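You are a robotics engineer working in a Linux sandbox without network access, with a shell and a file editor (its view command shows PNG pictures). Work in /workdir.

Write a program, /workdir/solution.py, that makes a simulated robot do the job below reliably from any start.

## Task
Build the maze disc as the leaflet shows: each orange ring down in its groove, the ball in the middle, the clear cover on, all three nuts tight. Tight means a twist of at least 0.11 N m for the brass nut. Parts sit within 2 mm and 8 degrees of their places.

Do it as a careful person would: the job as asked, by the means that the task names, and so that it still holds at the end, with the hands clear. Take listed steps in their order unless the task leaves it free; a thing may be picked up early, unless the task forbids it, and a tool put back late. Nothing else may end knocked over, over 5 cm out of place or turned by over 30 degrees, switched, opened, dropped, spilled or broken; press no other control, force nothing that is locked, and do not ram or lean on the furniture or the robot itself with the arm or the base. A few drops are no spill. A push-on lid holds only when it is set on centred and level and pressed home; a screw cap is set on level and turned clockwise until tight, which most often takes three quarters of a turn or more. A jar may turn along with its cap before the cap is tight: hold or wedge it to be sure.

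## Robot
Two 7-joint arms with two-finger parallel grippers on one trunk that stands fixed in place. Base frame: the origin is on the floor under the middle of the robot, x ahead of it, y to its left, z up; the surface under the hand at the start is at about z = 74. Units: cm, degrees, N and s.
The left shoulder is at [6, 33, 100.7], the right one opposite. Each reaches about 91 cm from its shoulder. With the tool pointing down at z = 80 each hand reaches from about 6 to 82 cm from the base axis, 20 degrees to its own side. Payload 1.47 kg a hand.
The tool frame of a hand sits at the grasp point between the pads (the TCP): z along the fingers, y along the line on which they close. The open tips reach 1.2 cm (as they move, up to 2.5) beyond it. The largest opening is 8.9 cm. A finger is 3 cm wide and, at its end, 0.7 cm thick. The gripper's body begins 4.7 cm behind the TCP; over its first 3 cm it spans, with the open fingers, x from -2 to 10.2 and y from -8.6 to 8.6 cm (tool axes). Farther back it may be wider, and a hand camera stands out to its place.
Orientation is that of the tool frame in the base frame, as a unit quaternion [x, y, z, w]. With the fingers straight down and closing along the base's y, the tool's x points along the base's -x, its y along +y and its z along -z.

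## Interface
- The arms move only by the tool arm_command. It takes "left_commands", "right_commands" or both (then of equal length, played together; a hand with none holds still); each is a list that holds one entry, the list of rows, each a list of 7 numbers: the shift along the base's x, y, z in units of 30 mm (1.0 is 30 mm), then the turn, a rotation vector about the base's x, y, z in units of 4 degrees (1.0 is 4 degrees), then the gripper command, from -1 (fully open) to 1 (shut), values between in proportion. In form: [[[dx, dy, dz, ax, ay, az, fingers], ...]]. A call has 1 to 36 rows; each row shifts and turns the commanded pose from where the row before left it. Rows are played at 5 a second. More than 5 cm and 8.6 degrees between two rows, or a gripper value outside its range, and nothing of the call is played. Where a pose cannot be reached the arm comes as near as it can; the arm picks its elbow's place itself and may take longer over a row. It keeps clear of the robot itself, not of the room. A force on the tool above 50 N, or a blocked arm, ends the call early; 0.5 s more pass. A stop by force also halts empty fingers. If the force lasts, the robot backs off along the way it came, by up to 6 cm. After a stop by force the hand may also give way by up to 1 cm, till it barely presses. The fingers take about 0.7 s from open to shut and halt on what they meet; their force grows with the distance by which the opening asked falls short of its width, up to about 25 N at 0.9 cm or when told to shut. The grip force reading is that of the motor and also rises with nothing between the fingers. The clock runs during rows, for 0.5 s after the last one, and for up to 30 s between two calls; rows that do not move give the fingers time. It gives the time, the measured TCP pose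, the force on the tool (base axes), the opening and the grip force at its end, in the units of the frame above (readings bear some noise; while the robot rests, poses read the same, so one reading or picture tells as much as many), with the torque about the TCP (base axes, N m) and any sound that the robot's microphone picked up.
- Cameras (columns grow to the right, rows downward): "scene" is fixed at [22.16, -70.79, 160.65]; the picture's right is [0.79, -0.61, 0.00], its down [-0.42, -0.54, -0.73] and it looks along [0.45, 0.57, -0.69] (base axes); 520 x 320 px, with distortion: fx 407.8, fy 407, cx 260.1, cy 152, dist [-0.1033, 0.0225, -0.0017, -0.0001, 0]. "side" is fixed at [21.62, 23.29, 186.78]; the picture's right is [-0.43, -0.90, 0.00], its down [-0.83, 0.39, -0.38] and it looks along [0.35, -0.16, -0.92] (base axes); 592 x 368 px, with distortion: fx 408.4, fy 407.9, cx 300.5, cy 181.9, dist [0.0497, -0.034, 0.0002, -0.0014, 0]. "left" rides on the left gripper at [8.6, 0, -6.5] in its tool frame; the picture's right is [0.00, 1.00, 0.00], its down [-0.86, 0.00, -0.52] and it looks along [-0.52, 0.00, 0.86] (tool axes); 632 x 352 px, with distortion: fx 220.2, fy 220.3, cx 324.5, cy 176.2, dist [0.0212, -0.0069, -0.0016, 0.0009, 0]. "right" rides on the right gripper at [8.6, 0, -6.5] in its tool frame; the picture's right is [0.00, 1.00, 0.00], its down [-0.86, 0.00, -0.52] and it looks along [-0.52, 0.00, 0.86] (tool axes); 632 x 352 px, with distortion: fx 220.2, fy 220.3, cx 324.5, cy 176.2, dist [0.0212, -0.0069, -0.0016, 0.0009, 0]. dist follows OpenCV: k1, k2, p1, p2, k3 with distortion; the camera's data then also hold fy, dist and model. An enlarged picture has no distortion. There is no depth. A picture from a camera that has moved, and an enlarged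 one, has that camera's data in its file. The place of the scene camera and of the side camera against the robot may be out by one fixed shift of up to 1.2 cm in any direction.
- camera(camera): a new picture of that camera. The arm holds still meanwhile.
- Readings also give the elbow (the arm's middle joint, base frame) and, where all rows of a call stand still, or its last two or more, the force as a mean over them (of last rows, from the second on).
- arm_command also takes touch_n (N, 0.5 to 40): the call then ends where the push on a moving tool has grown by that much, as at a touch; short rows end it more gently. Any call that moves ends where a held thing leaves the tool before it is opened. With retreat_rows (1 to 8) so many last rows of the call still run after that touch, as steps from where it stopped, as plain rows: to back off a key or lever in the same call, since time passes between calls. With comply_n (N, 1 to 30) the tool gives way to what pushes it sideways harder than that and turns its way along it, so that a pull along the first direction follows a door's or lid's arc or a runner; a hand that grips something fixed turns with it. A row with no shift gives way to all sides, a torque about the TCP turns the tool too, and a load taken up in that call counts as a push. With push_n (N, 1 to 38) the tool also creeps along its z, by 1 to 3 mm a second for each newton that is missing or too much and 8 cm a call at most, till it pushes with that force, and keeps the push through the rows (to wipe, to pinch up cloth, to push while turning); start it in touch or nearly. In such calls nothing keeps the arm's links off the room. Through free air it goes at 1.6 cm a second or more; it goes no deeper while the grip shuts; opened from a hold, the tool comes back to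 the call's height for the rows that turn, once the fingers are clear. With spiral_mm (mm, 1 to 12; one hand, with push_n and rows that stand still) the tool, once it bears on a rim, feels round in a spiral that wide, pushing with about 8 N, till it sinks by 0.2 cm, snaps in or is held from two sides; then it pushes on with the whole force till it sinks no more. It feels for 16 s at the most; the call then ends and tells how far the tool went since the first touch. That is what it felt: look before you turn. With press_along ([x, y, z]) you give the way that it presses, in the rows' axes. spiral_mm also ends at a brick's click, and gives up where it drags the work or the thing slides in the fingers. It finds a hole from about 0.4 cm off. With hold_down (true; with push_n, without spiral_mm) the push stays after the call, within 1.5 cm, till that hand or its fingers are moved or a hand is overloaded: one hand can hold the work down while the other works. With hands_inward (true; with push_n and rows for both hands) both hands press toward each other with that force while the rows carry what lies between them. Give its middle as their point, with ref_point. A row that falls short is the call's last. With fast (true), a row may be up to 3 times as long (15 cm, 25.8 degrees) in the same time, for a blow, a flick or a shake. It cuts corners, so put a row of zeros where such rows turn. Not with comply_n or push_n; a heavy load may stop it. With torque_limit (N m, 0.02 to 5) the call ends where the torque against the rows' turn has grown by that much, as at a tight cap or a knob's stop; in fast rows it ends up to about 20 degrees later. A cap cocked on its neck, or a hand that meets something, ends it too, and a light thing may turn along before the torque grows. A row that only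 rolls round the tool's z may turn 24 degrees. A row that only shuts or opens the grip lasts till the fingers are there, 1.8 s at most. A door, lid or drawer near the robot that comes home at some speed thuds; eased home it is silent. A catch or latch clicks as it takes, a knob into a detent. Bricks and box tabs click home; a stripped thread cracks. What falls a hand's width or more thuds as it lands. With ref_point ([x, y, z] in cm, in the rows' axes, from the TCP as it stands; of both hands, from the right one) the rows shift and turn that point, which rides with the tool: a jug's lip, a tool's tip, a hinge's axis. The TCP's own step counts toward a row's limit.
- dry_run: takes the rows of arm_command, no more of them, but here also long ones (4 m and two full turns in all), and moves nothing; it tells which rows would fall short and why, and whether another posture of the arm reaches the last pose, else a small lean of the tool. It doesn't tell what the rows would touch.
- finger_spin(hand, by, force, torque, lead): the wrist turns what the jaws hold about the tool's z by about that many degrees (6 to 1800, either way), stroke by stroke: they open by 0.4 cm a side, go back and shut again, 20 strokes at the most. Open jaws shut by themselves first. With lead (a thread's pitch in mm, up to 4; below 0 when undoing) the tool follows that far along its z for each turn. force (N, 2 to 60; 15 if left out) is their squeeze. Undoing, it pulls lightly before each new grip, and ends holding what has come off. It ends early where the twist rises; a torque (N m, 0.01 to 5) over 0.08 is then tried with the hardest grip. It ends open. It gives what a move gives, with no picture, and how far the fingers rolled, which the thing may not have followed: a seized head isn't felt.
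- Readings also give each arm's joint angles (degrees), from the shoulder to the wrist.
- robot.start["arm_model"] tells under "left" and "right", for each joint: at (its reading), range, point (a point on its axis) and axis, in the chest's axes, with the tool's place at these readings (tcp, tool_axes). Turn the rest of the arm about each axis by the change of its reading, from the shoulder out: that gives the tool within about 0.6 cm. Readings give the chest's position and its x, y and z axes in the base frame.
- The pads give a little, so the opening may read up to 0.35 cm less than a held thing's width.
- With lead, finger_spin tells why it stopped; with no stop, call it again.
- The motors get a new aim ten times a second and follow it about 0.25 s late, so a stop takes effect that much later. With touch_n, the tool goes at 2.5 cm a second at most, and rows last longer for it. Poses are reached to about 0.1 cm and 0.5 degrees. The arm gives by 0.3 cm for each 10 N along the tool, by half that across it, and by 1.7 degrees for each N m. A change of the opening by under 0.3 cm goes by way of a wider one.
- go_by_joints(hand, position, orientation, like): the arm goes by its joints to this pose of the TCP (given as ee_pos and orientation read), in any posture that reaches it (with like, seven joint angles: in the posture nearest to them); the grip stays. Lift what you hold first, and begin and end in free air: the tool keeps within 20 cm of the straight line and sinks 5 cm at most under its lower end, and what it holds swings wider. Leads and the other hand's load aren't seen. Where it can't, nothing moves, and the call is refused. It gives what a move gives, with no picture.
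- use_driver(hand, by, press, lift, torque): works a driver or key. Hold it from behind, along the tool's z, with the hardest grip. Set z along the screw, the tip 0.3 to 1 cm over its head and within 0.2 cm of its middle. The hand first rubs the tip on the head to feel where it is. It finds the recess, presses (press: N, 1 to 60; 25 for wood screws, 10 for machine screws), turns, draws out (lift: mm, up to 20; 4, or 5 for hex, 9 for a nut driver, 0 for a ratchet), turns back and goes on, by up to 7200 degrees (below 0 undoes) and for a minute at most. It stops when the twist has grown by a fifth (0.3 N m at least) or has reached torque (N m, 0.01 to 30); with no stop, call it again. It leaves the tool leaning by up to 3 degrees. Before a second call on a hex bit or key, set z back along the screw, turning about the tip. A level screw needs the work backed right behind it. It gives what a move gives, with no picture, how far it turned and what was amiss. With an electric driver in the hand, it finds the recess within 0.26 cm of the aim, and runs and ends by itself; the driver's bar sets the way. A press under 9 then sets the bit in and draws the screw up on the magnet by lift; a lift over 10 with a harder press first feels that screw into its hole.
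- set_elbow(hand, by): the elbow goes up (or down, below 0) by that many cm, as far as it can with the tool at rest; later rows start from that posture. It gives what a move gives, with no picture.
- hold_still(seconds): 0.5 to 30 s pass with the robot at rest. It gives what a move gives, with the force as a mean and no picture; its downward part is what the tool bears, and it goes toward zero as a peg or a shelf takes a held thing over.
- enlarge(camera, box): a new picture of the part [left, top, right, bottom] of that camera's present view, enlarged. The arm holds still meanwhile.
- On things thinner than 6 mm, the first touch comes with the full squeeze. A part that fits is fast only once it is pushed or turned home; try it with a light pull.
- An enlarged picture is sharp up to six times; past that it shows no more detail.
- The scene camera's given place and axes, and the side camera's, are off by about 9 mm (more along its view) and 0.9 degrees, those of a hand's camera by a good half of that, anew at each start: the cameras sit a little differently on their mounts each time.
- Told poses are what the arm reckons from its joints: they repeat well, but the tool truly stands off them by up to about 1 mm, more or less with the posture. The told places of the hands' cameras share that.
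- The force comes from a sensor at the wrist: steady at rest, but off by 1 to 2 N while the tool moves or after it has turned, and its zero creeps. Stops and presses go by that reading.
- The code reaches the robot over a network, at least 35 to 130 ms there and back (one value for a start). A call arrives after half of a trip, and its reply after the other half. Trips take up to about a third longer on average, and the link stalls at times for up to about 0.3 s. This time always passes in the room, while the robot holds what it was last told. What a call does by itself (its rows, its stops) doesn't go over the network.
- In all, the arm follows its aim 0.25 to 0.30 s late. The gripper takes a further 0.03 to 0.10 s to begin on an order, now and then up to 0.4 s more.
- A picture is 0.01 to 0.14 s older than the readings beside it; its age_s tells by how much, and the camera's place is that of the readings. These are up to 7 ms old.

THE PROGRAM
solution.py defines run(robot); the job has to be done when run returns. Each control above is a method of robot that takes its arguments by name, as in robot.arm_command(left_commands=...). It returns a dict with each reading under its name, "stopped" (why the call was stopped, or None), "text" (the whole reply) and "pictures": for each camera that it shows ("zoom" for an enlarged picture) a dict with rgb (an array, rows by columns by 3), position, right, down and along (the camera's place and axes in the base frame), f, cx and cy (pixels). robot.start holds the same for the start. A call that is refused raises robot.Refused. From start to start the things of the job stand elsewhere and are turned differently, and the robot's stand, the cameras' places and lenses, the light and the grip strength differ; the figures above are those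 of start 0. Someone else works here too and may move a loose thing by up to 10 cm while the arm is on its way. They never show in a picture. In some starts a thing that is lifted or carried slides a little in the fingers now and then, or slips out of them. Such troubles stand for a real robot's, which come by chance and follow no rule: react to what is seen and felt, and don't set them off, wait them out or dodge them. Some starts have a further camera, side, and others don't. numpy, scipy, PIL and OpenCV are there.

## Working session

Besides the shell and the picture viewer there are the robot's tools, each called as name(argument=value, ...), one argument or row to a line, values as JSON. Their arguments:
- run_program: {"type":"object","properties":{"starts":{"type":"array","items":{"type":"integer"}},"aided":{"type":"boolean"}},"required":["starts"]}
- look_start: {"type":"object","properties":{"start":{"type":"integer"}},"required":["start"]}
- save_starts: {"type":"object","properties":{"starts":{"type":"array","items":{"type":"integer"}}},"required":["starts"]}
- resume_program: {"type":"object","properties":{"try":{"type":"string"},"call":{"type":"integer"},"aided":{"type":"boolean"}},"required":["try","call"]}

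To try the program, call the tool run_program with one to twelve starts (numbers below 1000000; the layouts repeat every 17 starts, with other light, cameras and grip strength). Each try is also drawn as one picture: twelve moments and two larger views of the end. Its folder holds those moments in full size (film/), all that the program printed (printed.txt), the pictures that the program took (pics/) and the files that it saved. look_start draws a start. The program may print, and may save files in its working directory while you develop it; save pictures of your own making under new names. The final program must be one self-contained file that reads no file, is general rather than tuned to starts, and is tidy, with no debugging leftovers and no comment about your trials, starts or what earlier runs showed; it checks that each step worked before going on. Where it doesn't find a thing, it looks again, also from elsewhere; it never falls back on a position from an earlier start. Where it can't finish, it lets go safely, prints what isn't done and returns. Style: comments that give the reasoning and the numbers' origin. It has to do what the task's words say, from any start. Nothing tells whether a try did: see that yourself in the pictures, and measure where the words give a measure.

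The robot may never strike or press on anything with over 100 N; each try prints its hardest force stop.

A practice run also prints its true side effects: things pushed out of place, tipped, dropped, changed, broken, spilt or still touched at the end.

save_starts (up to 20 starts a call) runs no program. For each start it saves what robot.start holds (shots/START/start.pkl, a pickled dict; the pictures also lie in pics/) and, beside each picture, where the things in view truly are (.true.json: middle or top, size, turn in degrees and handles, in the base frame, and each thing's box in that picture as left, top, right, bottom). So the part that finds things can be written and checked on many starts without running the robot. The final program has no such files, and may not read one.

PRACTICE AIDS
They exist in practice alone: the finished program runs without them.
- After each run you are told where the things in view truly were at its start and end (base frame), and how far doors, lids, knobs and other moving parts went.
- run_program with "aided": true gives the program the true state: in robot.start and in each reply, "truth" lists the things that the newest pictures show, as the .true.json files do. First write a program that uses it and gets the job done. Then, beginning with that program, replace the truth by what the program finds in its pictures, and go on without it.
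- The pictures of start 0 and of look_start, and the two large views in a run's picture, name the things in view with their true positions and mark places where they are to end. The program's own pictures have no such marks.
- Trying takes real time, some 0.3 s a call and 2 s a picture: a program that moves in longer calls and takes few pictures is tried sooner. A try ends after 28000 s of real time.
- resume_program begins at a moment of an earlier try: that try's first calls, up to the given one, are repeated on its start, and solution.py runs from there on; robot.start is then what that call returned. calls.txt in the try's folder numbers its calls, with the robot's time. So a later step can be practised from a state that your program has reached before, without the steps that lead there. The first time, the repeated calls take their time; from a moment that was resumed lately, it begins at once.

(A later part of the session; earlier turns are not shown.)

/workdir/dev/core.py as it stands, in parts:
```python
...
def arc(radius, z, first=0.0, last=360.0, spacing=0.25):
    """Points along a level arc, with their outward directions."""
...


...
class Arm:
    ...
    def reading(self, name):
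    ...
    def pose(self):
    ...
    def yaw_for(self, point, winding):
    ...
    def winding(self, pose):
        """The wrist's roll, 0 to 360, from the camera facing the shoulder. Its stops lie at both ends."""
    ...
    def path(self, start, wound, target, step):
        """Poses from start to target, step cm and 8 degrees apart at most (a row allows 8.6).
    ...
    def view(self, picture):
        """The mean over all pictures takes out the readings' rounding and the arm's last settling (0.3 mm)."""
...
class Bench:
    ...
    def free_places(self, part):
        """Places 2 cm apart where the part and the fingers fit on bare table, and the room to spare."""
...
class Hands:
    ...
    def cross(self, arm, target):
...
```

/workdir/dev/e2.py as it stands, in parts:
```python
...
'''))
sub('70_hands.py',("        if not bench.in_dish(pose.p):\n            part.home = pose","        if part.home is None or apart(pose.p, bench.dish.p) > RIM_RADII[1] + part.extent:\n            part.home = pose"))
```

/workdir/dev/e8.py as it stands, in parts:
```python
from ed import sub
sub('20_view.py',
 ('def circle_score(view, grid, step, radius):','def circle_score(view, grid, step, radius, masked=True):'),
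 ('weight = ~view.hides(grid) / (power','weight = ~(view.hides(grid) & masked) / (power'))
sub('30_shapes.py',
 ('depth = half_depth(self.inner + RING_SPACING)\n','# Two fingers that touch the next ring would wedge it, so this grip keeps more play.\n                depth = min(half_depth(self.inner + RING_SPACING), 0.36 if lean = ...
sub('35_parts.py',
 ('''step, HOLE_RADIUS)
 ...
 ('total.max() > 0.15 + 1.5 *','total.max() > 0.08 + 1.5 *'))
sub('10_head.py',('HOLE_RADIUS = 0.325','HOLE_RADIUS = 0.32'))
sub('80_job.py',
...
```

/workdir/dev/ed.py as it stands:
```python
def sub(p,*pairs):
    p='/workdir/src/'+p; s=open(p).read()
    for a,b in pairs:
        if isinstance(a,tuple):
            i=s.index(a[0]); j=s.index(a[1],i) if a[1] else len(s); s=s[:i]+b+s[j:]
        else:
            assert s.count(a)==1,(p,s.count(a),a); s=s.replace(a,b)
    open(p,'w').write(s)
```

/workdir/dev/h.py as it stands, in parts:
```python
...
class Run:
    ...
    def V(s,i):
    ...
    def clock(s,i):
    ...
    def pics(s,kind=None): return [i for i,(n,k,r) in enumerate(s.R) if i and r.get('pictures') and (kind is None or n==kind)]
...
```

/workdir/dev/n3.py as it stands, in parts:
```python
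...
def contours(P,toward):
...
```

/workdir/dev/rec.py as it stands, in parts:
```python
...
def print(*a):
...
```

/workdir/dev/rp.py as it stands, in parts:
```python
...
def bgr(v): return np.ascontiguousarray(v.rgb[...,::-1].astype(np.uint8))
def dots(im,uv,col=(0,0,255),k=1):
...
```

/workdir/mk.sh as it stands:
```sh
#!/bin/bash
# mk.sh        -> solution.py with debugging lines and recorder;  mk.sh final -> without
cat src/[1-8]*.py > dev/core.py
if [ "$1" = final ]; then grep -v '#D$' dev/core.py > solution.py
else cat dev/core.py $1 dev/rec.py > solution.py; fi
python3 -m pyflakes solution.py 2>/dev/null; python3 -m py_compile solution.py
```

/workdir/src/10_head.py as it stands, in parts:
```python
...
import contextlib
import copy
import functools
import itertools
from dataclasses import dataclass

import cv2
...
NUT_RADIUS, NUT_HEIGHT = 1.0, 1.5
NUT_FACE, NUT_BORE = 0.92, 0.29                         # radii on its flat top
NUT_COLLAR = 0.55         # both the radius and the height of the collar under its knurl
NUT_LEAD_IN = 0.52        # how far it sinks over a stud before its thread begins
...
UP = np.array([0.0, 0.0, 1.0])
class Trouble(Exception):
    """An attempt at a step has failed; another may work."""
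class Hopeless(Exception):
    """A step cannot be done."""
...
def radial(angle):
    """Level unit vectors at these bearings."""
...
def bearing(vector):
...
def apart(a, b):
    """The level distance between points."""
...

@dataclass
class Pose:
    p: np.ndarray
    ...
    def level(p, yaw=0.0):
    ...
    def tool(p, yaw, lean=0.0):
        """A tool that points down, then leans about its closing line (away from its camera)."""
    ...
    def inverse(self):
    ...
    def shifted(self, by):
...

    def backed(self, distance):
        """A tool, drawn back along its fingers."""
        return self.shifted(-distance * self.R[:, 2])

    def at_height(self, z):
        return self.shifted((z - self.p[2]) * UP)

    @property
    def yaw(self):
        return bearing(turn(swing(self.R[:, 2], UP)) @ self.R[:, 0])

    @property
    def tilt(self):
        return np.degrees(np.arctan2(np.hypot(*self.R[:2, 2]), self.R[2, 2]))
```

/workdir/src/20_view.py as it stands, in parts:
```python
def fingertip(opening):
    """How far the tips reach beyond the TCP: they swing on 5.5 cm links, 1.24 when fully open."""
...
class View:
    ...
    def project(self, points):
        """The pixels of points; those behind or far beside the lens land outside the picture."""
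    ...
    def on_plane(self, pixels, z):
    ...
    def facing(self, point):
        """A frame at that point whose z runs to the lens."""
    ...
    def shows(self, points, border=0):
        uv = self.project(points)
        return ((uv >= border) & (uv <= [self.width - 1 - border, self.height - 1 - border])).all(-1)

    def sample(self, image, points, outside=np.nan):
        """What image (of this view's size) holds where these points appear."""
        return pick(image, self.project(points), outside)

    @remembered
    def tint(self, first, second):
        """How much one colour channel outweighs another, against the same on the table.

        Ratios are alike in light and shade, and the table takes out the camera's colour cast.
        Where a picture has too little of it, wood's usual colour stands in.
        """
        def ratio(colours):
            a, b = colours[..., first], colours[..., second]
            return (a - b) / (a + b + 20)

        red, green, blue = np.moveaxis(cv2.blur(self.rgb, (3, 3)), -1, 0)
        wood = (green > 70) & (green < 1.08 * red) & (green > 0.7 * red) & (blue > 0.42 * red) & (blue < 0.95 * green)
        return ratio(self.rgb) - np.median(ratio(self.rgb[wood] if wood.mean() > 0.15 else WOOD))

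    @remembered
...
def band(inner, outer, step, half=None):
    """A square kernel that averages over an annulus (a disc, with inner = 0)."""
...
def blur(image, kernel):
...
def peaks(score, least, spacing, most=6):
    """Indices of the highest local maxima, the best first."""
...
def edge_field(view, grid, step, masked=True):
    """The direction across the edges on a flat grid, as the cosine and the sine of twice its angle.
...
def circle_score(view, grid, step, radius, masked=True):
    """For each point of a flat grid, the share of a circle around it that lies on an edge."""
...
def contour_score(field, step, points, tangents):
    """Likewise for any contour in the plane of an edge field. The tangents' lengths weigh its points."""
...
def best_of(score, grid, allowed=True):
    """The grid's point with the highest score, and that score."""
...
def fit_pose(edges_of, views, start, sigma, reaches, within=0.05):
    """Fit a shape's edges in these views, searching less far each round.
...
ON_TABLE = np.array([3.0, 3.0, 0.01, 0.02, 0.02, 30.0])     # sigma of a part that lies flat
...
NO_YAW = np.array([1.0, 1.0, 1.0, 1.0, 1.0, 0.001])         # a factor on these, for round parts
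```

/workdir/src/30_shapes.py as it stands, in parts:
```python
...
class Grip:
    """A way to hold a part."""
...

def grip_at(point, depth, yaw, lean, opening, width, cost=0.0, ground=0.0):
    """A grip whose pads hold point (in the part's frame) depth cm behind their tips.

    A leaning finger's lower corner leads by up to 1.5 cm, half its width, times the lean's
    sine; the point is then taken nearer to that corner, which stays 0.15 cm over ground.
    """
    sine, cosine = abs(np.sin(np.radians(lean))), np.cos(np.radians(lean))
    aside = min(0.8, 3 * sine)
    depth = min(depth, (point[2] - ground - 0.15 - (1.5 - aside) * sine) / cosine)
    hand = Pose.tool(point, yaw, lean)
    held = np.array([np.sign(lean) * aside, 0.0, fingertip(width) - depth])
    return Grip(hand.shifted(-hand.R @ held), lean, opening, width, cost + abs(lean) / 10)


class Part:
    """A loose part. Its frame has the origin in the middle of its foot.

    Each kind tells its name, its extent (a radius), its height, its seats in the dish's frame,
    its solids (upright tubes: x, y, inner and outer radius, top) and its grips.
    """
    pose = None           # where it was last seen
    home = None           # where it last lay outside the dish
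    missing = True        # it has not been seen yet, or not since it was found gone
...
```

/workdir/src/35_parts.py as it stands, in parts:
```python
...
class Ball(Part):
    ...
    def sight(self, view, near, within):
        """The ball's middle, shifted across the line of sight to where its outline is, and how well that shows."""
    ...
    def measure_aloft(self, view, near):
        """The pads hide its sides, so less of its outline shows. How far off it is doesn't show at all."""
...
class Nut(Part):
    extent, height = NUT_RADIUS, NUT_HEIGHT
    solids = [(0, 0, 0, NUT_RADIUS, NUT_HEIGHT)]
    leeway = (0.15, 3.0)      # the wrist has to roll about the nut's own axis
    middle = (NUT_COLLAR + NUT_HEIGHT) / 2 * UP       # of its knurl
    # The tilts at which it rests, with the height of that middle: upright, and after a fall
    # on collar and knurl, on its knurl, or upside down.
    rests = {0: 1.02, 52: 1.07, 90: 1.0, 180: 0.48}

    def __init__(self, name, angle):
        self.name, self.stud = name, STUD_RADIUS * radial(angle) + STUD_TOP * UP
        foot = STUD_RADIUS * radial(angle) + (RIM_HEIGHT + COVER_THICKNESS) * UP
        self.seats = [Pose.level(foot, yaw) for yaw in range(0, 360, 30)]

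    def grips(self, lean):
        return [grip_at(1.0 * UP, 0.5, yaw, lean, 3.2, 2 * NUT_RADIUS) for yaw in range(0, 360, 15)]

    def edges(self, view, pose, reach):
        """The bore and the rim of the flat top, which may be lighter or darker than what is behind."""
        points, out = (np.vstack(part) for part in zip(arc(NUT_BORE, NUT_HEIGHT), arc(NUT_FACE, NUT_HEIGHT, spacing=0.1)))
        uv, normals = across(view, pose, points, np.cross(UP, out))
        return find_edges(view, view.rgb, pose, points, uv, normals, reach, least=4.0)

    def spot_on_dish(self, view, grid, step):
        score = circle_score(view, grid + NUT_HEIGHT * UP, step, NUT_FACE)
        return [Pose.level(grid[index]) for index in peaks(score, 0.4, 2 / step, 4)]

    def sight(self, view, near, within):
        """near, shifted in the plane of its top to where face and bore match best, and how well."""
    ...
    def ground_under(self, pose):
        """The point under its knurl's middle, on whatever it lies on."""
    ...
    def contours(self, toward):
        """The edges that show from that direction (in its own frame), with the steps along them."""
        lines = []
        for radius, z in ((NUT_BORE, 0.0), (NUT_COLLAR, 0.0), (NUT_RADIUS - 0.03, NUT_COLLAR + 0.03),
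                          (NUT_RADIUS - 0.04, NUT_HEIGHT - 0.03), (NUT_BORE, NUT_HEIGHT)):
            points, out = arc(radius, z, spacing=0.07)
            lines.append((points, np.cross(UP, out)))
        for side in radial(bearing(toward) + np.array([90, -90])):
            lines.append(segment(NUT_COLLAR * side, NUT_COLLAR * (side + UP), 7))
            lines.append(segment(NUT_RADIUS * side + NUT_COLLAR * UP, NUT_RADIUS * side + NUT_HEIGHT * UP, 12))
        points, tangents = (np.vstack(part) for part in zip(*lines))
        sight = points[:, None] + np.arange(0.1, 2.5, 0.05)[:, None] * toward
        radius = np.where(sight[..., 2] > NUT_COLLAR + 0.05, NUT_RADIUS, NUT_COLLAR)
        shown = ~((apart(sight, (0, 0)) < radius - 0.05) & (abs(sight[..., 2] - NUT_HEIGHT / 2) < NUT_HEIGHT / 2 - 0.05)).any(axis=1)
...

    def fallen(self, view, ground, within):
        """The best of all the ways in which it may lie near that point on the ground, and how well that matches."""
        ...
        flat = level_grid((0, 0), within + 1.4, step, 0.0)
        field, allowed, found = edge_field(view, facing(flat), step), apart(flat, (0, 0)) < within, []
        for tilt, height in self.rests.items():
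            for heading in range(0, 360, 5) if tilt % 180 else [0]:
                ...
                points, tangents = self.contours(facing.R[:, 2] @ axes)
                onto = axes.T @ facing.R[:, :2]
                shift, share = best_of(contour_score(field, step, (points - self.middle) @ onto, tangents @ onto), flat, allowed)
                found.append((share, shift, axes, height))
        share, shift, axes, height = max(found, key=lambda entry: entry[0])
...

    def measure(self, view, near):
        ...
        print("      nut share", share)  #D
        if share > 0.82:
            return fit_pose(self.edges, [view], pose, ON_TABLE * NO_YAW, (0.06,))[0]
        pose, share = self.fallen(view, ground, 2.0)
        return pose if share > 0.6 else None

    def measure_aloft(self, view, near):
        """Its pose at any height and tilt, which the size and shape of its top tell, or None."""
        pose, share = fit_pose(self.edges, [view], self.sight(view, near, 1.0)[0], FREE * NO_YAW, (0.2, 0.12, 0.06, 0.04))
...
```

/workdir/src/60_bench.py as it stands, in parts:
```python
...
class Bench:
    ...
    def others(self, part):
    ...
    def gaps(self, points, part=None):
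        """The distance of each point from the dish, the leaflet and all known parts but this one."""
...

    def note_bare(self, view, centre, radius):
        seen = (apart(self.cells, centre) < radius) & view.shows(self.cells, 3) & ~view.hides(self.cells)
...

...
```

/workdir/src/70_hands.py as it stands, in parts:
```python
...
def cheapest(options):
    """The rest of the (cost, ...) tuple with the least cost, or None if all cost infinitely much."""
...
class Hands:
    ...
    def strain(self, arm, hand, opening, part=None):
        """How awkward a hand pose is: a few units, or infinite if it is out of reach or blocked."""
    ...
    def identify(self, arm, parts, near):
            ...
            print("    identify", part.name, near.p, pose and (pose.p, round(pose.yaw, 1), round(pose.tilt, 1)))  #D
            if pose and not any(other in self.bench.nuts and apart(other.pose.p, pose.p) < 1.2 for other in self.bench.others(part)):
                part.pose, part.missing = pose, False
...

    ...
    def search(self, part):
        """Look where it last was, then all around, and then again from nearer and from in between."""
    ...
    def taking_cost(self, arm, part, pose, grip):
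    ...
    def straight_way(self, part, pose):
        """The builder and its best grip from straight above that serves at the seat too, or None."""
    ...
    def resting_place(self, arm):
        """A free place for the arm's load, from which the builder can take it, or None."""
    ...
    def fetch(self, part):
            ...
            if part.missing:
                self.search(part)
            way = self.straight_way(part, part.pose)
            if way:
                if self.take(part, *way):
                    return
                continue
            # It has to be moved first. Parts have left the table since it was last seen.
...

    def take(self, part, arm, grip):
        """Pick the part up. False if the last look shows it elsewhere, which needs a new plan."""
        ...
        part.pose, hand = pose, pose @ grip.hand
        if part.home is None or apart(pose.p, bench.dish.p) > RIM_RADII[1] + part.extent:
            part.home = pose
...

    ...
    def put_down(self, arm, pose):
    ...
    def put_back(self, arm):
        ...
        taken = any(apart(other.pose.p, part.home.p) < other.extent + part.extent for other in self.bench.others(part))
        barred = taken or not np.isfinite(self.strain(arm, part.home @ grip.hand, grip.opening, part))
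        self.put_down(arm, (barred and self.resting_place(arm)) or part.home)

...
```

```bash
cd /workdir/dev && cat > e1.py <<'E'
from ed import sub
sub('20_view.py',
('''    @remembered
    def greenness(self):''','''    @remembered
    def brass(self):
        """1 where it is much poorer in blue than the table, and neither as red as a ring nor green."""
        redder = cv2.blur(self.tint(0, 1), (3, 3))
        return ((cv2.blur(self.tint(1, 2), (3, 3)) > 0.1) & (redder > -0.09) & (redder < 0.18)).astype(np.float32)

    @remembered
    def greenness(self):'''))
sub('35_parts.py',
(('''        """The edges that show from that direction''','''        for side in radial(bearing(toward)'''),
'''        """The edges that show from that direction (in its own frame), with their tangents.

        The bore, which is wider at the foot, tells one end from the other, so it counts twice.
        """
        lines = []
        for radius, z, weight in ((NUT_BORE + 0.06, 0.0, 2), (NUT_COLLAR, 0.0, 1), (NUT_FACE, NUT_COLLAR, 1),
                                  (NUT_RADIUS, NUT_HEIGHT, 1), (NUT_BORE, NUT_HEIGHT, 2)):
            points, out = arc(radius, z, spacing=0.07)
            lines.append((points, weight * np.cross(UP, out)))
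'''),
('''NUT_COLLAR + 0.05, NUT_RADIUS''','''NUT_COLLAR + 0.03, NUT_RADIUS'''),
('''                onto = axes.T @ facing.R[:, :2]
                shift, share = best_of(contour_score(field, step, (points - self.middle) @ onto, tangents @ onto), flat, allowed)
''','''                points, tangents = (points - self.middle) @ axes.T @ facing.R, tangents @ axes.T @ facing.R
                seen = points[:, :2] * distance / (distance - points[:, 2:])
                shift, share = best_of(contour_score(field, step, seen, tangents[:, :2]), flat, allowed)
'''),
('''        field, allowed, found = edge_field(view, facing(flat), step), apart(flat, (0, 0)) < within, []
''','''        # Even where it glares, 1 of its 3 square cm shows brass.
        allowed = (apart(flat, (0, 0)) < within) & (blur(view.sample(view.brass(), facing(flat), 0.0), band(0, 1, step)) > 0.3)
        self.brassy = blur(view.sample(view.brass(), facing(flat), 0.0), band(0, 1, step))[apart(flat, (0, 0)) < within].max()  #D
        if not allowed.any():
            return None, 0.0
        field, distance, found = edge_field(view, facing(flat), step), np.linalg.norm(view.pose.p - facing.p), []
'''),
('return pose if share > 0.6 else None\n\n    def measure_aloft(self, view, near):\n        """Its pose at any','return pose if share > 0.5 else None\n\n    def measure_aloft(self, view, near):\n        """Its pose at any'))
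sub('10_head.py',('NUT_COLLAR = 0.55 ','NUT_COLLAR = 0.56 '))
E
python3 e1.py && cd .. && ./mk.sh && cd dev && cat > n4.py <<'E'
from h import *
core.print=lambda *a:None
nut=Nut('n',0); U=[];N=[]; ims=[]
for d in sorted(glob.glob('/workdir/runs/02[15]_start*')):
    r=Run(os.path.basename(d))
    if r.start==93: continue
    ids=re.findall(r'identify nut \d \[([^\]]*)\] (.)',r.log)
    Z=[i for i in r.pics('enlarge') if 60<r.clock(i)<200]
    P=[np.array(x.split(),float) for x,_ in ids]
    for i in Z:
        v=r.V(i)
        if v.focal[0]<900: continue
        g=v.on_plane([[v.width/2,v.height/2]],74.75)[0]; g[2]=74
        if not any(apart(g,p)<1.5 for p in P): continue
        s=nut.sight(v,Pose.level(g),2.0)[1]; nut.table=None; pose,sh=nut.fallen(v,g,2.0)
        (U if s>.82 else N).append((round(float(nut.brassy),2),round(float(sh),2),pose and round(pose.tilt),r.start,i))
print(len(U),sorted(U)[:8],sorted(U,key=lambda u:u[1])[:4],[u for u in U if u[2]!=0])
print(len(N),sorted(N)[-15:])
E
time python3 n4.py
```

```text
44 [(0.09, 0.0, None, 95, 39), (0.25, 0.0, None, 84, 47), (0.31, 0.84, 0, 89, 53), (0.41, 0.86, 0, 81, 51), (0.61, 0.9, 0, 82, 57), (0.86, 0.91, 0, 87, 51), (0.92, 0.94, 0, 83, 56), (0.93, 0.92, 0, 90, 56)] [(0.25, 0.0, None, 84, 47), (0.09, 0.0, None, 95, 39), (0.96, 0.77, 0, 82, 53), (0.95, 0.83, 0, 85, 37)] [(0.25, 0.0, None, 84, 47), (0.96, 0.93, 52, 86, 52), (0.09, 0.0, None, 95, 39)]
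99 [(0.0, 0.0, None, 92, 43), (0.0, 0.0, None, 92, 44), (0.0, 0.0, None, 92, 47), (0.0, 0.0, None, 92, 48), (0.0, 0.0, None, 94, 39), (0.0, 0.0, None, 94, 42), (0.0, 0.0, None, 94, 43), (0.0, 0.0, None, 94, 53), (0.0, 0.0, None, 95, 40), (0.0, 0.0, None, 95, 44), (0.01, 0.0, None, 82, 59), (0.02, 0.0, None, 90, 59), (0.05, 0.0, None, 90, 37), (0.25, 0.0, None, 90, 38), (0.77, 0.48, 0, 89, 47)]
real	0m56.018s
user	0m54.261s
sys	0m1.676s
```

```bash
cd /workdir/dev && cat > e1.py <<'E'
from ed import sub
sub('30_shapes.py',
(('def grip_at(','class Part:'),
'''def grip_at(point, depth, yaw, lean, opening, width, cost=0.0, ground=0.0, aside=None):
    """A grip whose pads hold point (in the part's frame) depth cm behind their tips, and aside cm along the tool's x.

    A leaning finger's lower corner leads by up to 1.5 cm, half its width, times the lean's
    sine; the point is then taken nearer to that corner, which stays 0.15 cm over ground.
    """
    sine, cosine = np.sin(np.radians(lean)), np.cos(np.radians(lean))
    aside = np.clip(3 * sine, -0.8, 0.8) if aside is None else aside
    depth = min(depth, (point[2] - ground - 0.15 - 1.5 * abs(sine) + aside * sine) / cosine)
    hand = Pose.tool(point, yaw, lean)
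    held = np.array([aside, 0.0, fingertip(width) - depth])
    return Grip(hand.shifted(-hand.R @ held), lean, opening, width, cost + abs(lean) / 10)


'''))
sub('10_head.py',
('''    @property
    def tilt(self):
        return np.degrees(np.arctan2(np.hypot(*self.R[:2, 2]), self.R[2, 2]))
''','''    @property
    def tilt(self):
        return np.degrees(np.arctan2(np.hypot(*self.R[:2, 2]), self.R[2, 2]))

    @property
    def toppled(self):
        return self.tilt > 45
'''))
sub('35_parts.py',
('rests = {0: 1.02, 52: 1.07, 90: 1.0, 180: 0.48}','rests = {0: 1.03, 52: 1.08, 90: 1.0, 180: 0.47}'),
('''        # Even where it glares, 1 of its 3 square cm shows brass.
''','''        # Where its faces glare, only the knurl shows as brass.
'''),
('step)) > 0.3)','step)) > 0.15)'),
('''    def edges(self, view, pose, reach):
        """The bore and the rim''','''    def turning_grips(self, pose):
        """Grips on the knurl of a toppled nut, closing across its axis.

        They hold it toward the pads' corner that is lowest when the hand leans far to set it down.
        """
        ground = Pose.level(self.ground_under(pose), bearing(pose.R[:, 2]))
        grips = [grip_at(ground.inverse()(pose(self.middle)), 0.5, yaw, lean, 3.2, 2 * NUT_RADIUS, aside=aside)
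                 for lean, aside in ((10, -0.3), (0, -0.5), (-20, -0.8), (-40, -0.8))
                 for yaw in range(0, 360, 30 if pose.tilt > 170 else 180)]
        return [dataclasses.replace(grip, hand=pose.inverse() @ ground @ grip.hand) for grip in grips]

    def edges(self, view, pose, reach):
        """The bore and the rim'''),
('''        score = circle_score(view, grid + NUT_HEIGHT * UP, step, NUT_FACE)
        return [Pose.level(grid[index]) for index in peaks(score, 0.4, 2 / step, 4)]
''','''        """By its round top, or by its colour if it has toppled."""
        scores = (circle_score(view, grid + NUT_HEIGHT * UP, step, NUT_FACE),
                  blur(view.sample(view.brass(), grid + UP, 0.0), band(0, 0.8, step)))
        return [Pose.level(grid[index]) for score in scores for index in peaks(score, 0.4, 2 / step, 4)]
'''))
sub('10_head.py',('import copy\n','import copy\nimport dataclasses\n'),('from dataclasses import dataclass\n',''),('@dataclass\nclass Pose','@dataclasses.dataclass\nclass Pose'))
sub('20_view.py',('@dataclass\n','@dataclasses.dataclass\n'))
sub('30_shapes.py',('@dataclass\n','@dataclasses.dataclass\n'))
sub('70_hands.py',('@dataclass\n','@dataclasses.dataclass\n'),
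('''                self.search(part)
            way = self.straight_way(part, part.pose)
''','''                self.search(part)
            if part.pose.toppled:
                self.stand_up(part)
                continue
            way = self.straight_way(part, part.pose)
'''),
('''    def take(self, part, arm, grip):''','''    def stand_up(self, nut):
        """Turn a toppled nut toward upright, by taking it with the hand at one lean and setting it down at another.

        Beyond a lean of 10 degrees the pads' corners leave no hold, and beyond -62 the wrist nears the table.
        That is enough, since the nut drops upright from a tilt of 30, and onto its side from 120.
        """
        bench = self.bench

        def least_tilt(grip):
            return min(((Pose.tool(np.zeros(3), 0, lean) @ grip.hand.inverse()).tilt, lean) for lean in range(-62, 11, 2))

        way = cheapest((self.taking_cost(arm, nut, nut.pose, grip) + least_tilt(grip)[0] / 5, arm, grip)
                       for grip in nut.turning_grips(nut.pose) for arm in self.arms)
        if not way:
            nut.missing = True
            raise Trouble(f"no hand can get at the toppled {nut.name}")
        arm, grip = way
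        # The hand leans sideways: leaning outward would straighten the wrist, which then cannot follow.
        places, spare = bench.free_places(nut)
        costs = apart(places, nut.pose.p) / 20 + 6 / (spare + 1) + abs(apart(places, arm.shoulder) - 52) / 3
        turned = ((place, Pose.tool(place, arm.yaw_for(place, winding), least_tilt(grip)[1]).R @ grip.hand.R.T)
                  for place in places[np.argsort(costs)] for winding in (90, 270))
        poses = (Pose(place + 1.15 * UP - axes @ nut.middle, axes) for place, axes in turned)
        pose = next((pose for pose in poses if self.strain(arm, pose @ grip.hand, grip.opening, nut) < 1.5), None)
        if not pose:
            raise Hopeless(f"there is no room to stand {nut.name} up")
        print("  stand up", round(nut.pose.tilt), least_tilt(grip), pose.p, arm.winding(pose @ grip.hand))  #D
        if self.take(nut, arm, grip):
            self.put_down(arm, pose)
            print("    joints", arm.reading("joint angles"), arm.reading("elbow"))  #D
            nut.missing = True

    def take(self, part, arm, grip):'''),
('if part.home is None or apart(','if part.home is None or pose.toppled or apart('),
('''        barred = taken or not np.isfinite(self.strain(arm, part.home @ grip.hand, grip.opening, part))
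        self.put_down(arm, (barred and self.resting_place(arm)) or part.home)''',
'''        barred = taken or not np.isfinite(self.strain(arm, part.home @ grip.hand, grip.opening, part))
        self.put_down(arm, (barred and not part.home.toppled and self.resting_place(arm)) or part.home)'''))
E
python3 e1.py && cd .. && ./mk.sh && cat dev/rs.py && cat > dev/cfg.py <<'E'
SURVEY=1
DROPS=[('nut 1',None,9,(0,0)),('nut 2',None,9,(0,0)),('nut 3',None,9,(0,0))]; UNTIL='none'
E
grep -n "FITTED cover" runs/025_*/log.txt; grep -n "take nut\|Trying" runs/025_start93/log.txt | head
```

```text
"""rs.py RUN CLOCK [stub.py]: solution.py that goes on from that moment of an earlier try. Prints the call number."""
import sys,base64,subprocess
from h import *
run,t=sys.argv[1],float(sys.argv[2]); r=Run(run)
i=max(i for i,(n,k,x) in enumerate(r.R) if 'left_ee_pos' in x and x['clock']<=t+.05)
st=dict(r.R[0][2]); st['pictures']={k:{**p,'rgb':np.zeros(p['rgb'].shape,np.uint8)} for k,p in st['pictures'].items()}
F=[n for n,x in r.fitted().items() if x<=t+.05]
poses={}
for name,p,yaw in re.findall(r'identify (.*?) \[.*?\] \(array\(\[([^\]]*)\]\), np.float64\(([^)]*)\)',r.log.split('  survey')[0]):
    poses[name]=(np.array(p.split(','),float),float(yaw))
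for name,p in re.findall(r"\('(nut \d|ball)', array\(\[([^\]]*)\]",re.search(r'  survey.*',r.log)[0]): poses[name]=(np.array(p.split(','),float),0.)
homes={}
for name,tt,p,yaw in re.findall(r'take (.*?) (?:left|right) at .* t=(\S+)\n(?:      .*\n)*    look \(array\(\[([^\]]*)\]\), np.float64\(([^)]*)\)',r.log):
    p=np.array(p.split(','),float)
    if float(tt)<t and name in F and apart(p,r.dish.p)>11: poses[name]=(p,float(yaw))
leaf=eval(re.search(r'leaflets (.*)',r.log)[1].replace('inf','np.inf'))
builder=re.findall(r'calibrated (\w+) \[[^\]]*\] \[',r.log)[-1]
import zlib
S=base64.b64encode(zlib.compress(pickle.dumps(dict(start=st,mount=r.mount,dish=(r.dish.p,r.dish.yaw),F=F,poses=poses,leaf=leaf,builder=builder)))).decode()
open('state.py','w').write(f'''
import base64 as _b64, zlib as _z, pickle as _p
_S=_p.loads(_z.decompress(_b64.b64decode("{S}")))
_init=Hands.__init__
def _new(self, robot):
    now=robot.hold_still(seconds=0.5)
    robot.start={{**_S['start'], **{{k:v for k,v in now.items() if k!='pictures'}}}}
    _init(self, robot)
    b=self.bench; b.set_dish(Pose.level(*_S['dish'])); b.leaflets=[tuple(l) for l in _S['leaf']]
    for a in self.arms:
        a.mount=_S['mount'][a.side]
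        if a.side==_S['builder']: self.builder=a
    for p in b.parts:
        if p.name in _S['poses']: p.pose=p.home=Pose.level(*_S['poses'][p.name]); p.missing=False
        if p.name in _S['F']: p.fitted=True; p.missing=False; p.pose=b.dish@p.seats[0]
Hands.__init__=_new
Job.prepare=lambda self: self.survey() if globals().get('SURVEY') else None
'''+''.join(open('/workdir/'+f).read() for f in sys.argv[3:]))
subprocess.run('./mk.sh dev/state.py',shell=True,cwd='/workdir')
print('resume',run,'call',i,'fitted',F)
runs/025_start86/log.txt:193:FITTED cover t=567.8
runs/025_start87/log.txt:161:FITTED cover t=532.2
runs/025_start88/log.txt:183:FITTED cover t=602.4
runs/025_start89/log.txt:213:FITTED cover t=659.3
runs/025_start90/log.txt:231:FITTED cover t=665.6
runs/025_start91/log.txt:158:FITTED cover t=536.4
runs/025_start92/log.txt:229:FITTED cover t=611.8
runs/025_start93/log.txt:176:FITTED cover t=626.6
runs/025_start94/log.txt:184:FITTED cover t=595.6
runs/025_start95/log.txt:165:FITTED cover t=577.9
95:Trying again: the small ring cannot be put in as it is held.
177:  take nut 1 left at [70.56 36.35 77.01] lean 0 winding 192 slack 7.8 t=628.7
193:  take nut 2 left at [83.04 50.07 77.16] lean -20 winding 183 slack 1.5 t=805.2
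199:Trying again: the fingers did not close on the nut 2.
200:  take nut 2 left at [82.71 50.15 77.13] lean -30 winding 152 slack 3.6 t=825.4
205:  take nut 2 left at [84.15 57.53 77.05] lean -40 winding 178 slack 3.9 t=838.7
212:Trying again: the left hand did not get to its aim (stopped in row 20 (left hand): the held thing left the tool; the commanded pose is now the measured one).
217:  take nut 2 left at [45.3  59.18 77.01] lean 0 winding 176 slack 25.3 t=868.5
222:  take nut 2 left at [45.2  59.04 77.  ] lean 0 winding 206 slack 25.4 t=878.9
227:  take nut 2 left at [45.22 59.03 77.  ] lean 0 winding 146 slack 25.4 t=894.4
```

```bash
cd /workdir/dev && python3 - <<'E'
from ed import sub
sub('70_hands.py',('            if part.pose.toppled:\n','            if part in self.bench.nuts and part.pose.toppled:\n'))
E
cd .. && ./mk.sh && echo "SURVEY=0" > dev/cfg.py && cd dev && python3 rs.py 025_start93 868.5 dev/cfg.py
```

```text
resume 025_start93 call 375 fitted ['largest ring', 'large ring', 'small ring', 'smallest ring', 'ball', 'cover', 'nut 1']
```

resume_program(
  try="025_start93",
  call=375,
)

```text
start 93: the program ran to its end; ended at 1015 s after 178 calls; force stops 0; side effects: none; picture: runs/030_start93/film.png
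truly, at the start (base frame, cm): smallest maze ring middle [60.3, -30.2, 74.9], turned -53.0 degrees; small maze ring middle [74.4, 47.8, 74.9], turned 94.0 degrees; large maze ring middle [84.0, -25.2, 74.9], turned -157.0 degrees; largest maze ring middle [56.3, -11.2, 74.9], turned -74.0 degrees; steel ball middle [68.2, -9.3, 74.6], turned -169.0 degrees; clear cover middle [54.4, 42.8, 76.1], turned 21.0 degrees; brass nut middle [70.6, 36.5, 74.7], turned -110.0 degrees; brass nut middle [83.0, 50.0, 74.7], turned -147.0 degrees; brass nut middle [76.1, 37.7, 74.7], turned -153.0 degrees; cover rest middle [56.4, 45.1, 74.6], turned -64.0 degrees; lamp module middle [61.0, 75.0, 76.1], turned -90.0 degrees; tower pole middle [60.0, 85.0, 76.9], turned -90.0 degrees
truly, at the end (base frame, cm): smallest maze ring middle [65.1, 16.9, 76.0], turned -88.0 degrees; small maze ring middle [65.6, 16.9, 76.0], turned -90.0 degrees; large maze ring middle [65.5, 17.5, 76.0], turned -90.0 degrees; largest maze ring middle [65.6, 17.1, 76.0], turned -90.0 degrees; steel ball middle [65.6, 17.1, 75.9], turned -139.0 degrees; clear cover middle [65.4, 17.0, 78.0], turned 30.0 degrees; brass nut middle [75.0, 17.1, 78.0], turned -123.0 degrees; brass nut middle [45.2, 59.1, 74.7], turned -8.0 degrees; brass nut middle [76.1, 37.7, 74.7], turned -153.0 degrees; lamp module middle [61.0, 75.0, 76.1], turned -90.0 degrees; cover rest middle [56.4, 45.1, 74.6], turned -64.0 degrees; tower pole middle [60.0, 85.0, 76.9], turned -90.0 degrees; lamp module middle [72.0, 74.0, 76.1], turned -90.0 degrees; peg carrier middle [45.5, -100.0, 78.5], turned -90.0 degrees; carrier rest middle [45.5, -100.0, 74.6], turned -90.0 degrees
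```

```bash
cd /workdir && cut -c1-200 runs/030_start93/log.txt | tail -40
```

```text
    identify nut 2 [97.33 10.75 73.97] None
      nut share 0.32756293
    identify nut 2 [94.78  3.7  73.97] None
      nut share 0.28231856
    identify nut 2 [97.18 20.95 73.97] None
      nut share 0.25931275
    identify nut 2 [83.08 15.7  73.97] None
      nut share 0.31325427
      nut fallen {0: 0.2, 52: 0.37, 90: 0.48, 180: 0.1}
    identify nut 2 [86.68 20.95 73.97] None
      nut share 0.38101545
      nut fallen {0: 0.34, 52: 0.35, 90: 0.53, 180: 0.22}
    identify nut 2 [86.98 31.   73.97] (array([85.41, 30.99, 74.97]), np.float64(-85.0), np.float64(90.0))
Trying again: no hand can get at the toppled nut 2.
      nut share 0.25031987
    identify nut 2 [81.81 37.29 73.97] None
      nut share 0.33938655
      nut fallen {0: 0.31, 52: 0.39, 90: 0.41, 180: 0.19}
    identify nut 2 [85.41 20.79 73.97] None
      nut share 0.3734508
      nut fallen {0: 0.36, 52: 0.37, 90: 0.5, 180: 0.24}
    identify nut 2 [83.91 30.54 73.97] (array([82.33, 28.74, 74.97]), np.float64(-5.0), np.float64(90.0))
Trying again: no hand can get at the toppled nut 2.
      nut share 0.23762627
    identify nut 2 [81.88 37.29 73.97] None
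      nut share 0.23617785
    identify nut 2 [83.08 15.69 73.97] None
      nut share 0.26518518
    identify nut 2 [62.38 41.34 73.97] None
      nut share 0.34024966
      nut fallen {0: 0.2, 52: 0.35, 90: 0.44, 180: 0.23}
    identify nut 2 [86.08 21.09 73.97] None
      nut share 0.30224645
    identify nut 2 [64.48 42.39 73.97] None
      nut share 0.34104028
      nut fallen {0: 0.15, 52: 0.37, 90: 0.54, 180: 0.17}
    identify nut 2 [88.78 11.94 73.97] (array([90.33, 12.95, 74.97]), np.float64(-145.0), np.float64(90.0))
Trying again: no hand can get at the toppled nut 2.
Stopped: the nut 2 could not be fitted in twelve attempts.
Not fitted: nut 2, nut 3.
```

```bash
cd /workdir/dev && grep leaflets ../runs/025_start93/log.txt; cat > n5.py <<'E'
from h import *
core.print=lambda *a:None
nut=Nut('n',0); r=Run('030_start93'); r.mount=Run('025_start93').mount; ims=[]
for i in r.pics('enlarge'):
    v=r.V(i); g=v.on_plane([[v.width/2,v.height/2]],74.75)[0]; g[2]=74
    if len(ims)>=12: break
    pose,sh=nut.fallen(v,g,2.0)
    if sh>.44:
        print(i,g,round(float(sh),2),round(float(nut.brassy),2))
        im=bgr(v).copy(); e=pose.inverse()(v.pose.p); pts,_=nut.contours(e/np.linalg.norm(e)); dots(im,v.project(pose(pts)),(255,0,0),1)
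        c=v.project(pose(nut.middle)).astype(int); ims.append(cv2.copyMakeBorder(im,150,150,150,150,0)[c[1]+40:c[1]+260,c[0]+40:c[0]+260])
cv2.imwrite('o.png',np.vstack([np.hstack(ims[k:k+6]) for k in (0,6)]))
E
python3 n5.py
```

```text
  leaflets [[81.0, -5.0, 40.0], [81.0, 77.0, 87.0], [81.0, -inf, -53.0], [81.0, 87.0, inf]]
13 [89.48 31.73 74.  ] 0.56 0.36
27 [87.17 10.83 74.  ] 0.47 0.47
30 [76.54 17.1  74.  ] 0.69 0.97
34 [76.55 17.11 74.  ] 0.69 0.96
39 [86.72 20.91 74.  ] 0.48 0.15
41 [86.82 31.28 74.  ] 0.51 0.21
49 [83.93 30.59 74.  ] 0.51 0.29
58 [86.48 21.13 74.  ] 0.45 0.21
59 [89.04 11.52 74.  ] 0.55 0.61
71 [83.75 23.77 74.  ] 0.57 0.34
77 [86.3  21.73 74.  ] 0.46 0.24
79 [86.16 31.91 74.  ] 0.45 0.25
```

View /workdir/dev/o.png

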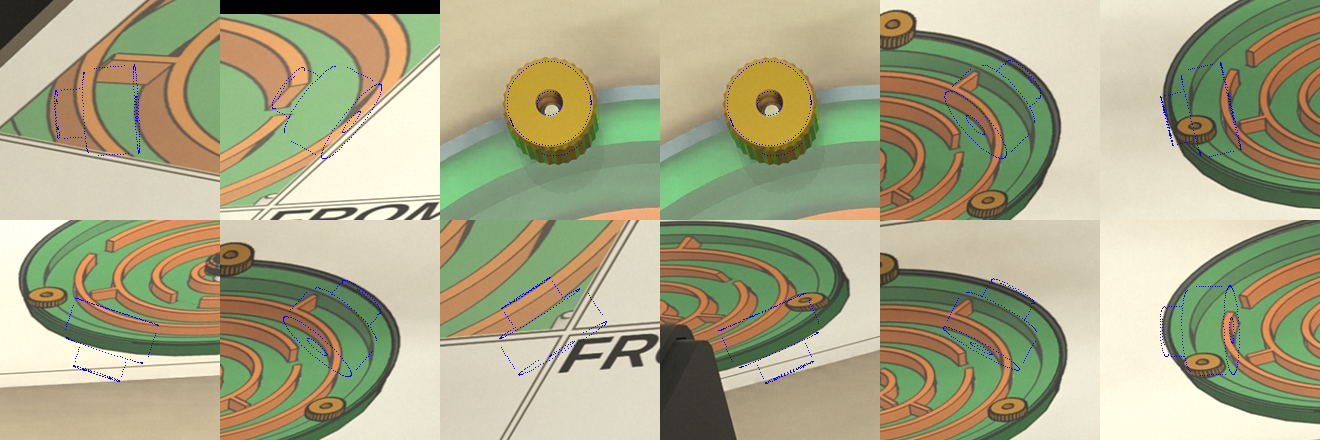

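```bash
cd /workdir/dev && cat > e1.py <<'E'
from ed import sub
sub('60_bench.py',
('''    def note_bare(self''','''    def explains(self, view, part, pose):
        """Whether something known accounts for what looks like the part: a nut, or a leaflet's drawing."""
        if pose.toppled:      # such a match is rough, so nothing at all may stand in the line of sight
            line = view.facing(pose(part.height / 2 * UP))(np.outer(np.arange(0.0, 4.0, 0.3), UP))
            return self.gaps(line, part).min() == 0
        return any(other in self.nuts and apart(other.pose.p, pose.p) < 1.2 for other in self.others(part))

    def note_bare(self'''))
sub('70_hands.py',
('''            if pose and not any(other in self.bench.nuts and apart(other.pose.p, pose.p) < 1.2 for other in self.bench.others(part)):''',
'''            if pose and not self.bench.explains(view, part, pose):'''))
sub('35_parts.py',
('''NUT_COLLAR * (side + UP), 7))''','''NUT_COLLAR * (side + UP), 14))'''),
('''NUT_HEIGHT * UP, 12))''','''NUT_HEIGHT * UP, 24))'''),
('''        if share > 0.82:
            return fit_pose(self.edges, [view], pose, ON_TABLE * NO_YAW, (0.06,))[0]
        pose, share = self.fallen(view, ground, 2.0)
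        return pose if share > 0.5 else None
''','''        if share < 0.82:
            other, match = self.fallen(view, ground, 2.0)
            if match > 0.5 and other.toppled:
                return other
        return fit_pose(self.edges, [view], pose, ON_TABLE * NO_YAW, (0.06,))[0] if share > 0.68 else None
'''))
E
python3 e1.py && cd .. && ./mk.sh && cd dev && python3 n5.py | cut -c1-60 | tr '\n' ';'; python3 n2.py | cut -c1-90
```

```text
13 [89.48 31.73 74.  ] 0.51 0.36;30 [76.54 17.1  74.  ] 0.7 0.97;34 [76.55 17.11 74.  ] 0.7 0.96;100 [86.3  21.91 74.  ] 0.48 0.24;107 [85.54 32.4  74.  ] 0.49 0.28;130 [87.7  16.19 74.  ] 0.44 0.39;134 [76.46 17.18 74.  ] 0.72 0.97;138 [76.57 17.08 74.  ] 0.69 0.97;156 [86.82 20.9  74.  ] 0.45 0.15;157 [87.17 31.06 74.  ] 0.45 0.19;029_start91 20 up 0.40 {0: 0.49, 52: 0.76, 90: 0.51, 180: 0.38} 52 65 [43.7  -2.76 74.91] 
029_start91 22 up 0.49 {0: 0.49, 52: 0.67, 90: 0.5, 180: 0.36} 52 65 [43.69 -2.74 74.91] v
029_start91 57 up 0.97 {0: 0.87, 52: 0.69, 90: 0.54, 180: 0.57} 0 0 [43.19 49.56 74.75] vi
029_start91 77 up 0.48 {0: 0.5, 52: 0.62, 90: 0.76, 180: 0.47} 90 115 [40.96 49.4  75.  ] 
029_start91 79 up 0.45 {0: 0.49, 52: 0.58, 90: 0.76, 180: 0.43} 90 115 [41.   49.41 75.  ]
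027_start84 17 up 0.36 {0: 0.58, 52: 0.75, 90: 0.63, 180: 0.77} 180 0 [40.54 -5.71 74.75] 
027_start84 19 up 0.35 {0: 0.62, 52: 0.7, 90: 0.61, 180: 0.75} 180 0 [40.58 -5.65 74.75] v
027_start84 34 up 0.37 {0: 0.57, 52: 0.74, 90: 0.67, 180: 0.75} 180 0 [46.94 39.62 74.75] 
027_start84 36 up 0.38 {0: 0.63, 52: 0.74, 90: 0.58, 180: 0.84} 180 0 [46.98 39.65 74.75] 
027_start84 39 up 0.54 {0: 0.64, 52: 0.74, 90: 0.56, 180: 0.84} 180 0 [40.53 -5.4  74.75] 
027_start84 66 up 0.37 {0: 0.58, 52: 0.74, 90: 0.63, 180: 0.75} 180 0 [38.55 31.83 74.75] 
027_start84 68 up 0.39 {0: 0.66, 52: 0.72, 90: 0.57, 180: 0.85} 180 0 [38.56 31.87 74.75] 
025_start93 687 up 0.98 {0: 0.95, 52: 0.7, 90: 0.51, 180: 0.93} 0 0 [45.25 59.05 74.75] vi
025_start93 689 up 0.69 {0: 0.66, 52: 0.67, 90: 0.51, 180: 0.82} 180 0 [45.26 59.13 74.75]
025_start93 710 up 0.67 {0: 0.62, 52: 0.64, 90: 0.51, 180: 0.83} 180 0 [45.2  59.06 74.75]Traceback (most recent call last):
  File "/workdir/dev/n5.py", line 12, in <module>
    cv2.imwrite('o.png',np.vstack([np.hstack(ims[k:k+6]) for k in (0,6)]))
                        ~~~~~~~~~^^^^^^^^^^^^^^^^^^^^^^^^^^^^^^^^^^^^^^^^
    return _nx.concatenate(arrs, 0, dtype=dtype, casting=casting)
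           ~~~~~~~~~~~~~~~^^^^^^^^^^^^^^^^^^^^^^^^^^^^^^^^^^^^^^^
ValueError: all the input array dimensions except for the concatenation axis must match exactly, but along dimension 1, the array at index 0 has size 1320 and the array at index 1 has size 880
```

```bash
cd /workdir/dev && python3 - <<'E'
from ed import sub
sub('35_parts.py',('0.06, 0.0, 2)','0.06, 0.0, 3)'),('NUT_HEIGHT, 2))','NUT_HEIGHT, 3))'),('so it counts twice.','so it counts threefold.'),('match > 0.5 and','match > 0.55 and'))
E
cd .. && ./mk.sh && cd dev && python3 n2.py | cut -c13-70 && python3 rs.py 025_start93 868.5 dev/cfg.py
```

```text
20 up 0.40 {0: 0.46, 52: 0.77, 90: 0.52, 180: 0.36} 52 65 
22 up 0.49 {0: 0.48, 52: 0.67, 90: 0.52, 180: 0.33} 52 60 
57 up 0.97 {0: 0.88, 52: 0.63, 90: 0.57, 180: 0.56} 0 0 [4
77 up 0.48 {0: 0.53, 52: 0.61, 90: 0.76, 180: 0.48} 90 115
79 up 0.45 {0: 0.5, 52: 0.6, 90: 0.76, 180: 0.43} 90 115 [
17 up 0.36 {0: 0.52, 52: 0.71, 90: 0.6, 180: 0.78} 180 0 [
19 up 0.35 {0: 0.53, 52: 0.66, 90: 0.58, 180: 0.75} 180 0 
34 up 0.37 {0: 0.49, 52: 0.7, 90: 0.65, 180: 0.74} 180 0 [
36 up 0.38 {0: 0.6, 52: 0.72, 90: 0.54, 180: 0.85} 180 0 [
39 up 0.54 {0: 0.64, 52: 0.71, 90: 0.52, 180: 0.85} 180 0 
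66 up 0.37 {0: 0.49, 52: 0.7, 90: 0.6, 180: 0.76} 180 0 [3
68 up 0.39 {0: 0.61, 52: 0.69, 90: 0.56, 180: 0.86} 180 0 
687 up 0.98 {0: 0.96, 52: 0.7, 90: 0.55, 180: 0.94} 0 0 [4
689 up 0.69 {0: 0.63, 52: 0.64, 90: 0.54, 180: 0.84} 180 0
710 up 0.67 {0: 0.59, 52: 0.61, 90: 0.55, 180: 0.84} 180 0
resume 025_start93 call 375 fitted ['largest ring', 'large ring', 'small ring', 'smallest ring', 'ball', 'cover', 'nut 1']
```

resume_program(
  try="025_start93",
  call=375,
)

```text
start 93: the program ran to its end; ended at 1356 s after 124 calls; force stops 0; side effects: none; picture: runs/031_start93/film.png
truly, at the start (base frame, cm): smallest maze ring middle [60.3, -30.2, 74.9], turned -53.0 degrees; small maze ring middle [74.4, 47.8, 74.9], turned 94.0 degrees; large maze ring middle [84.0, -25.2, 74.9], turned -157.0 degrees; largest maze ring middle [56.3, -11.2, 74.9], turned -74.0 degrees; steel ball middle [68.2, -9.3, 74.6], turned -169.0 degrees; clear cover middle [54.4, 42.8, 76.1], turned 21.0 degrees; brass nut middle [70.6, 36.5, 74.7], turned -110.0 degrees; brass nut middle [83.0, 50.0, 74.7], turned -147.0 degrees; brass nut middle [76.1, 37.7, 74.7], turned -153.0 degrees; cover rest middle [56.4, 45.1, 74.6], turned -64.0 degrees; lamp module middle [61.0, 75.0, 76.1], turned -90.0 degrees; tower pole middle [60.0, 85.0, 76.9], turned -90.0 degrees
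truly, at the end (base frame, cm): smallest maze ring middle [65.0, 16.8, 76.0], turned -87.0 degrees; small maze ring middle [65.5, 16.9, 76.0], turned -89.0 degrees; large maze ring middle [65.4, 17.4, 76.0], turned -89.0 degrees; largest maze ring middle [65.5, 17.0, 76.0], turned -89.0 degrees; clear cover middle [65.3, 17.0, 77.9], turned 31.0 degrees; brass nut middle [74.9, 17.2, 78.0], turned -122.0 degrees; brass nut middle [60.6, 25.1, 78.0], turned 81.0 degrees; brass nut middle [60.9, 8.7, 78.0], turned 110.0 degrees; lamp module middle [61.0, 75.0, 76.1], turned -90.0 degrees; cover rest middle [56.4, 45.1, 74.6], turned -64.0 degrees; tower pole middle [60.0, 85.0, 76.9], turned -90.0 degrees; lamp module middle [72.0, 74.0, 76.1], turned -90.0 degrees; peg carrier middle [45.5, -100.0, 78.5], turned -90.0 degrees; carrier rest middle [45.5, -100.0, 74.6], turned -90.0 degrees
```

```bash
cd /workdir && grep -vE "None$|nut share 0.[0-4]|settle" runs/031_start93/log.txt | cut -c1-220 | tail -50
```

```text
      nut fallen {0: 0.19, 52: 0.36, 90: 0.44, 180: 0.1}
      nut share 0.9534838
    identify nut 2 [45.03 59.2  73.97] (array([45.35, 58.98, 73.97]), np.float64(0.0), np.float64(0.0))
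  take nut 2 left at [45.35 58.98 77.01] lean 0 winding 177 slack 25.3 t=907.1
      nut share 0.65185153
      nut fallen {0: 0.6, 52: 0.63, 90: 0.53, 180: 0.85}
    look (array([45.24, 59.1 , 75.47]), np.float64(180.0), np.float64(180.0), array([-1.05,  1.2 , 15.  ])) [-23.   11.4 -10.5 127.1   3.4  41.6  -5.8]
  stand up 180 (np.float64(108.0), -62) [53.01 59.91 75.44] 87.78513444987779
  take nut 2 left at [45.98 59.1  76.88] lean 10 winding 147 slack 21.0 t=914.4
      nut share 0.6051068
      nut fallen {0: 0.62, 52: 0.64, 90: 0.55, 180: 0.87}
    look (array([45.23, 59.1 , 75.47]), np.float64(180.0), np.float64(180.0), array([-0.14,  0.03,  0.  ])) [-23.5  19.2  -7.4 114.   -3.2  55.6 -28.9]
    grip False 1.96 2.0 25.4 [-0.05  0.24 -0.33]
  put down nut 2 [53.01 59.91 75.44] -61
    joints [-70.4, 56.1, 11.1, 69.4, 39.6, 95.0, -133.8] [16.1, 58.31, 112.8]
      nut fallen {0: 0.52, 52: 0.62, 90: 0.69, 180: 0.44}
    identify nut 2 [53.31 59.91 73.97] (array([52.87, 60.24, 74.97]), np.float64(-60.0), np.float64(90.0))
  stand up 90 (np.float64(17.999999999999996), -62) [45.28 65.3  74.14] 88.13054937914288
  take nut 2 left at [53.71 58.79 76.93] lean 10 winding 92 slack 18.0 t=947.4
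      nut share 0.58529735
      nut fallen {0: 0.65, 52: 0.55, 90: 0.7, 180: 0.47}
    look (array([52.87, 60.29, 74.97]), np.float64(-60.0), np.float64(90.0), array([-0.05,  0.49,  0.  ])) [-47.5  26.5  26.6 107.5 -27.3  53.  -65.4]
    grip False 1.93 2.0 24.8 [ 0.49  0.05 -0.24]
  put down nut 2 [45.28 65.3  74.14] -51
    joints [-101.0, 56.6, 37.8, 81.1, 20.5, 85.5, -126.9] [3.99, 59.92, 113.29]
      nut share 0.99338424
    identify nut 2 [44.98 65.45 73.97] (array([44.96, 65.56, 73.97]), np.float64(-0.0), np.float64(0.0))
  take nut 2 left at [44.96 65.56 77.01] lean 0 winding 200 slack 21.7 t=985.3
      nut share 0.9946978
    look (array([45.  , 65.55, 73.97]), np.float64(-0.0), np.float64(0.0), array([ 0.4 , -0.07,  0.01])) [  5.5  25.2 -48.4 117.3  25.2  48.3   2.4]
    grip False 2.0 2.0 25.3 [0.11 0.69 0.59]
      nut aloft share 1.0
    gauge [0.36 0.82 1.04] [0.27 0.15 0.25]
    confirm 0.9333333333333333 0.04714192452455458
      stud [ 0.  -0.3  0. ] 0.98537487
    touch [-0.36 -0.    0.33 -0.1   0.11  0.07] [0.2, -0.2, 0.3]
    nut check -0.1586398650020726
FITTED nut 2 t=1160.5
  take nut 3 left at [76.13 37.79 77.01] lean 0 winding 221 slack 2.2 t=1163.0
      nut share 0.9954527
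    look (array([76.09, 37.73, 73.98]), np.float64(0.0), np.float64(0.0), array([-0.42, -0.56,  0.06])) [-0.6 58.9 -7.4 49.3  6.8 72.3 38.5]
    grip False 1.96 2.0 24.4 [ 0.48 -0.06 -0.51]
      nut aloft share 1.0
    gauge [ 0.48  0.57 -0.02] [-0.26  0.26 -0.03]
    confirm 0.9666666666666667 0.026079192887068902
      stud [ 2.1 -0.9  0. ] 0.72146344
    touch [-0.04  0.07 -0.09 -0.06  0.03 -0.13] [0.3, 0.3, 0.2]
    nut check -0.05863986500202145
FITTED nut 3 t=1345.2
The maze disc is built and its nuts are tight.
```

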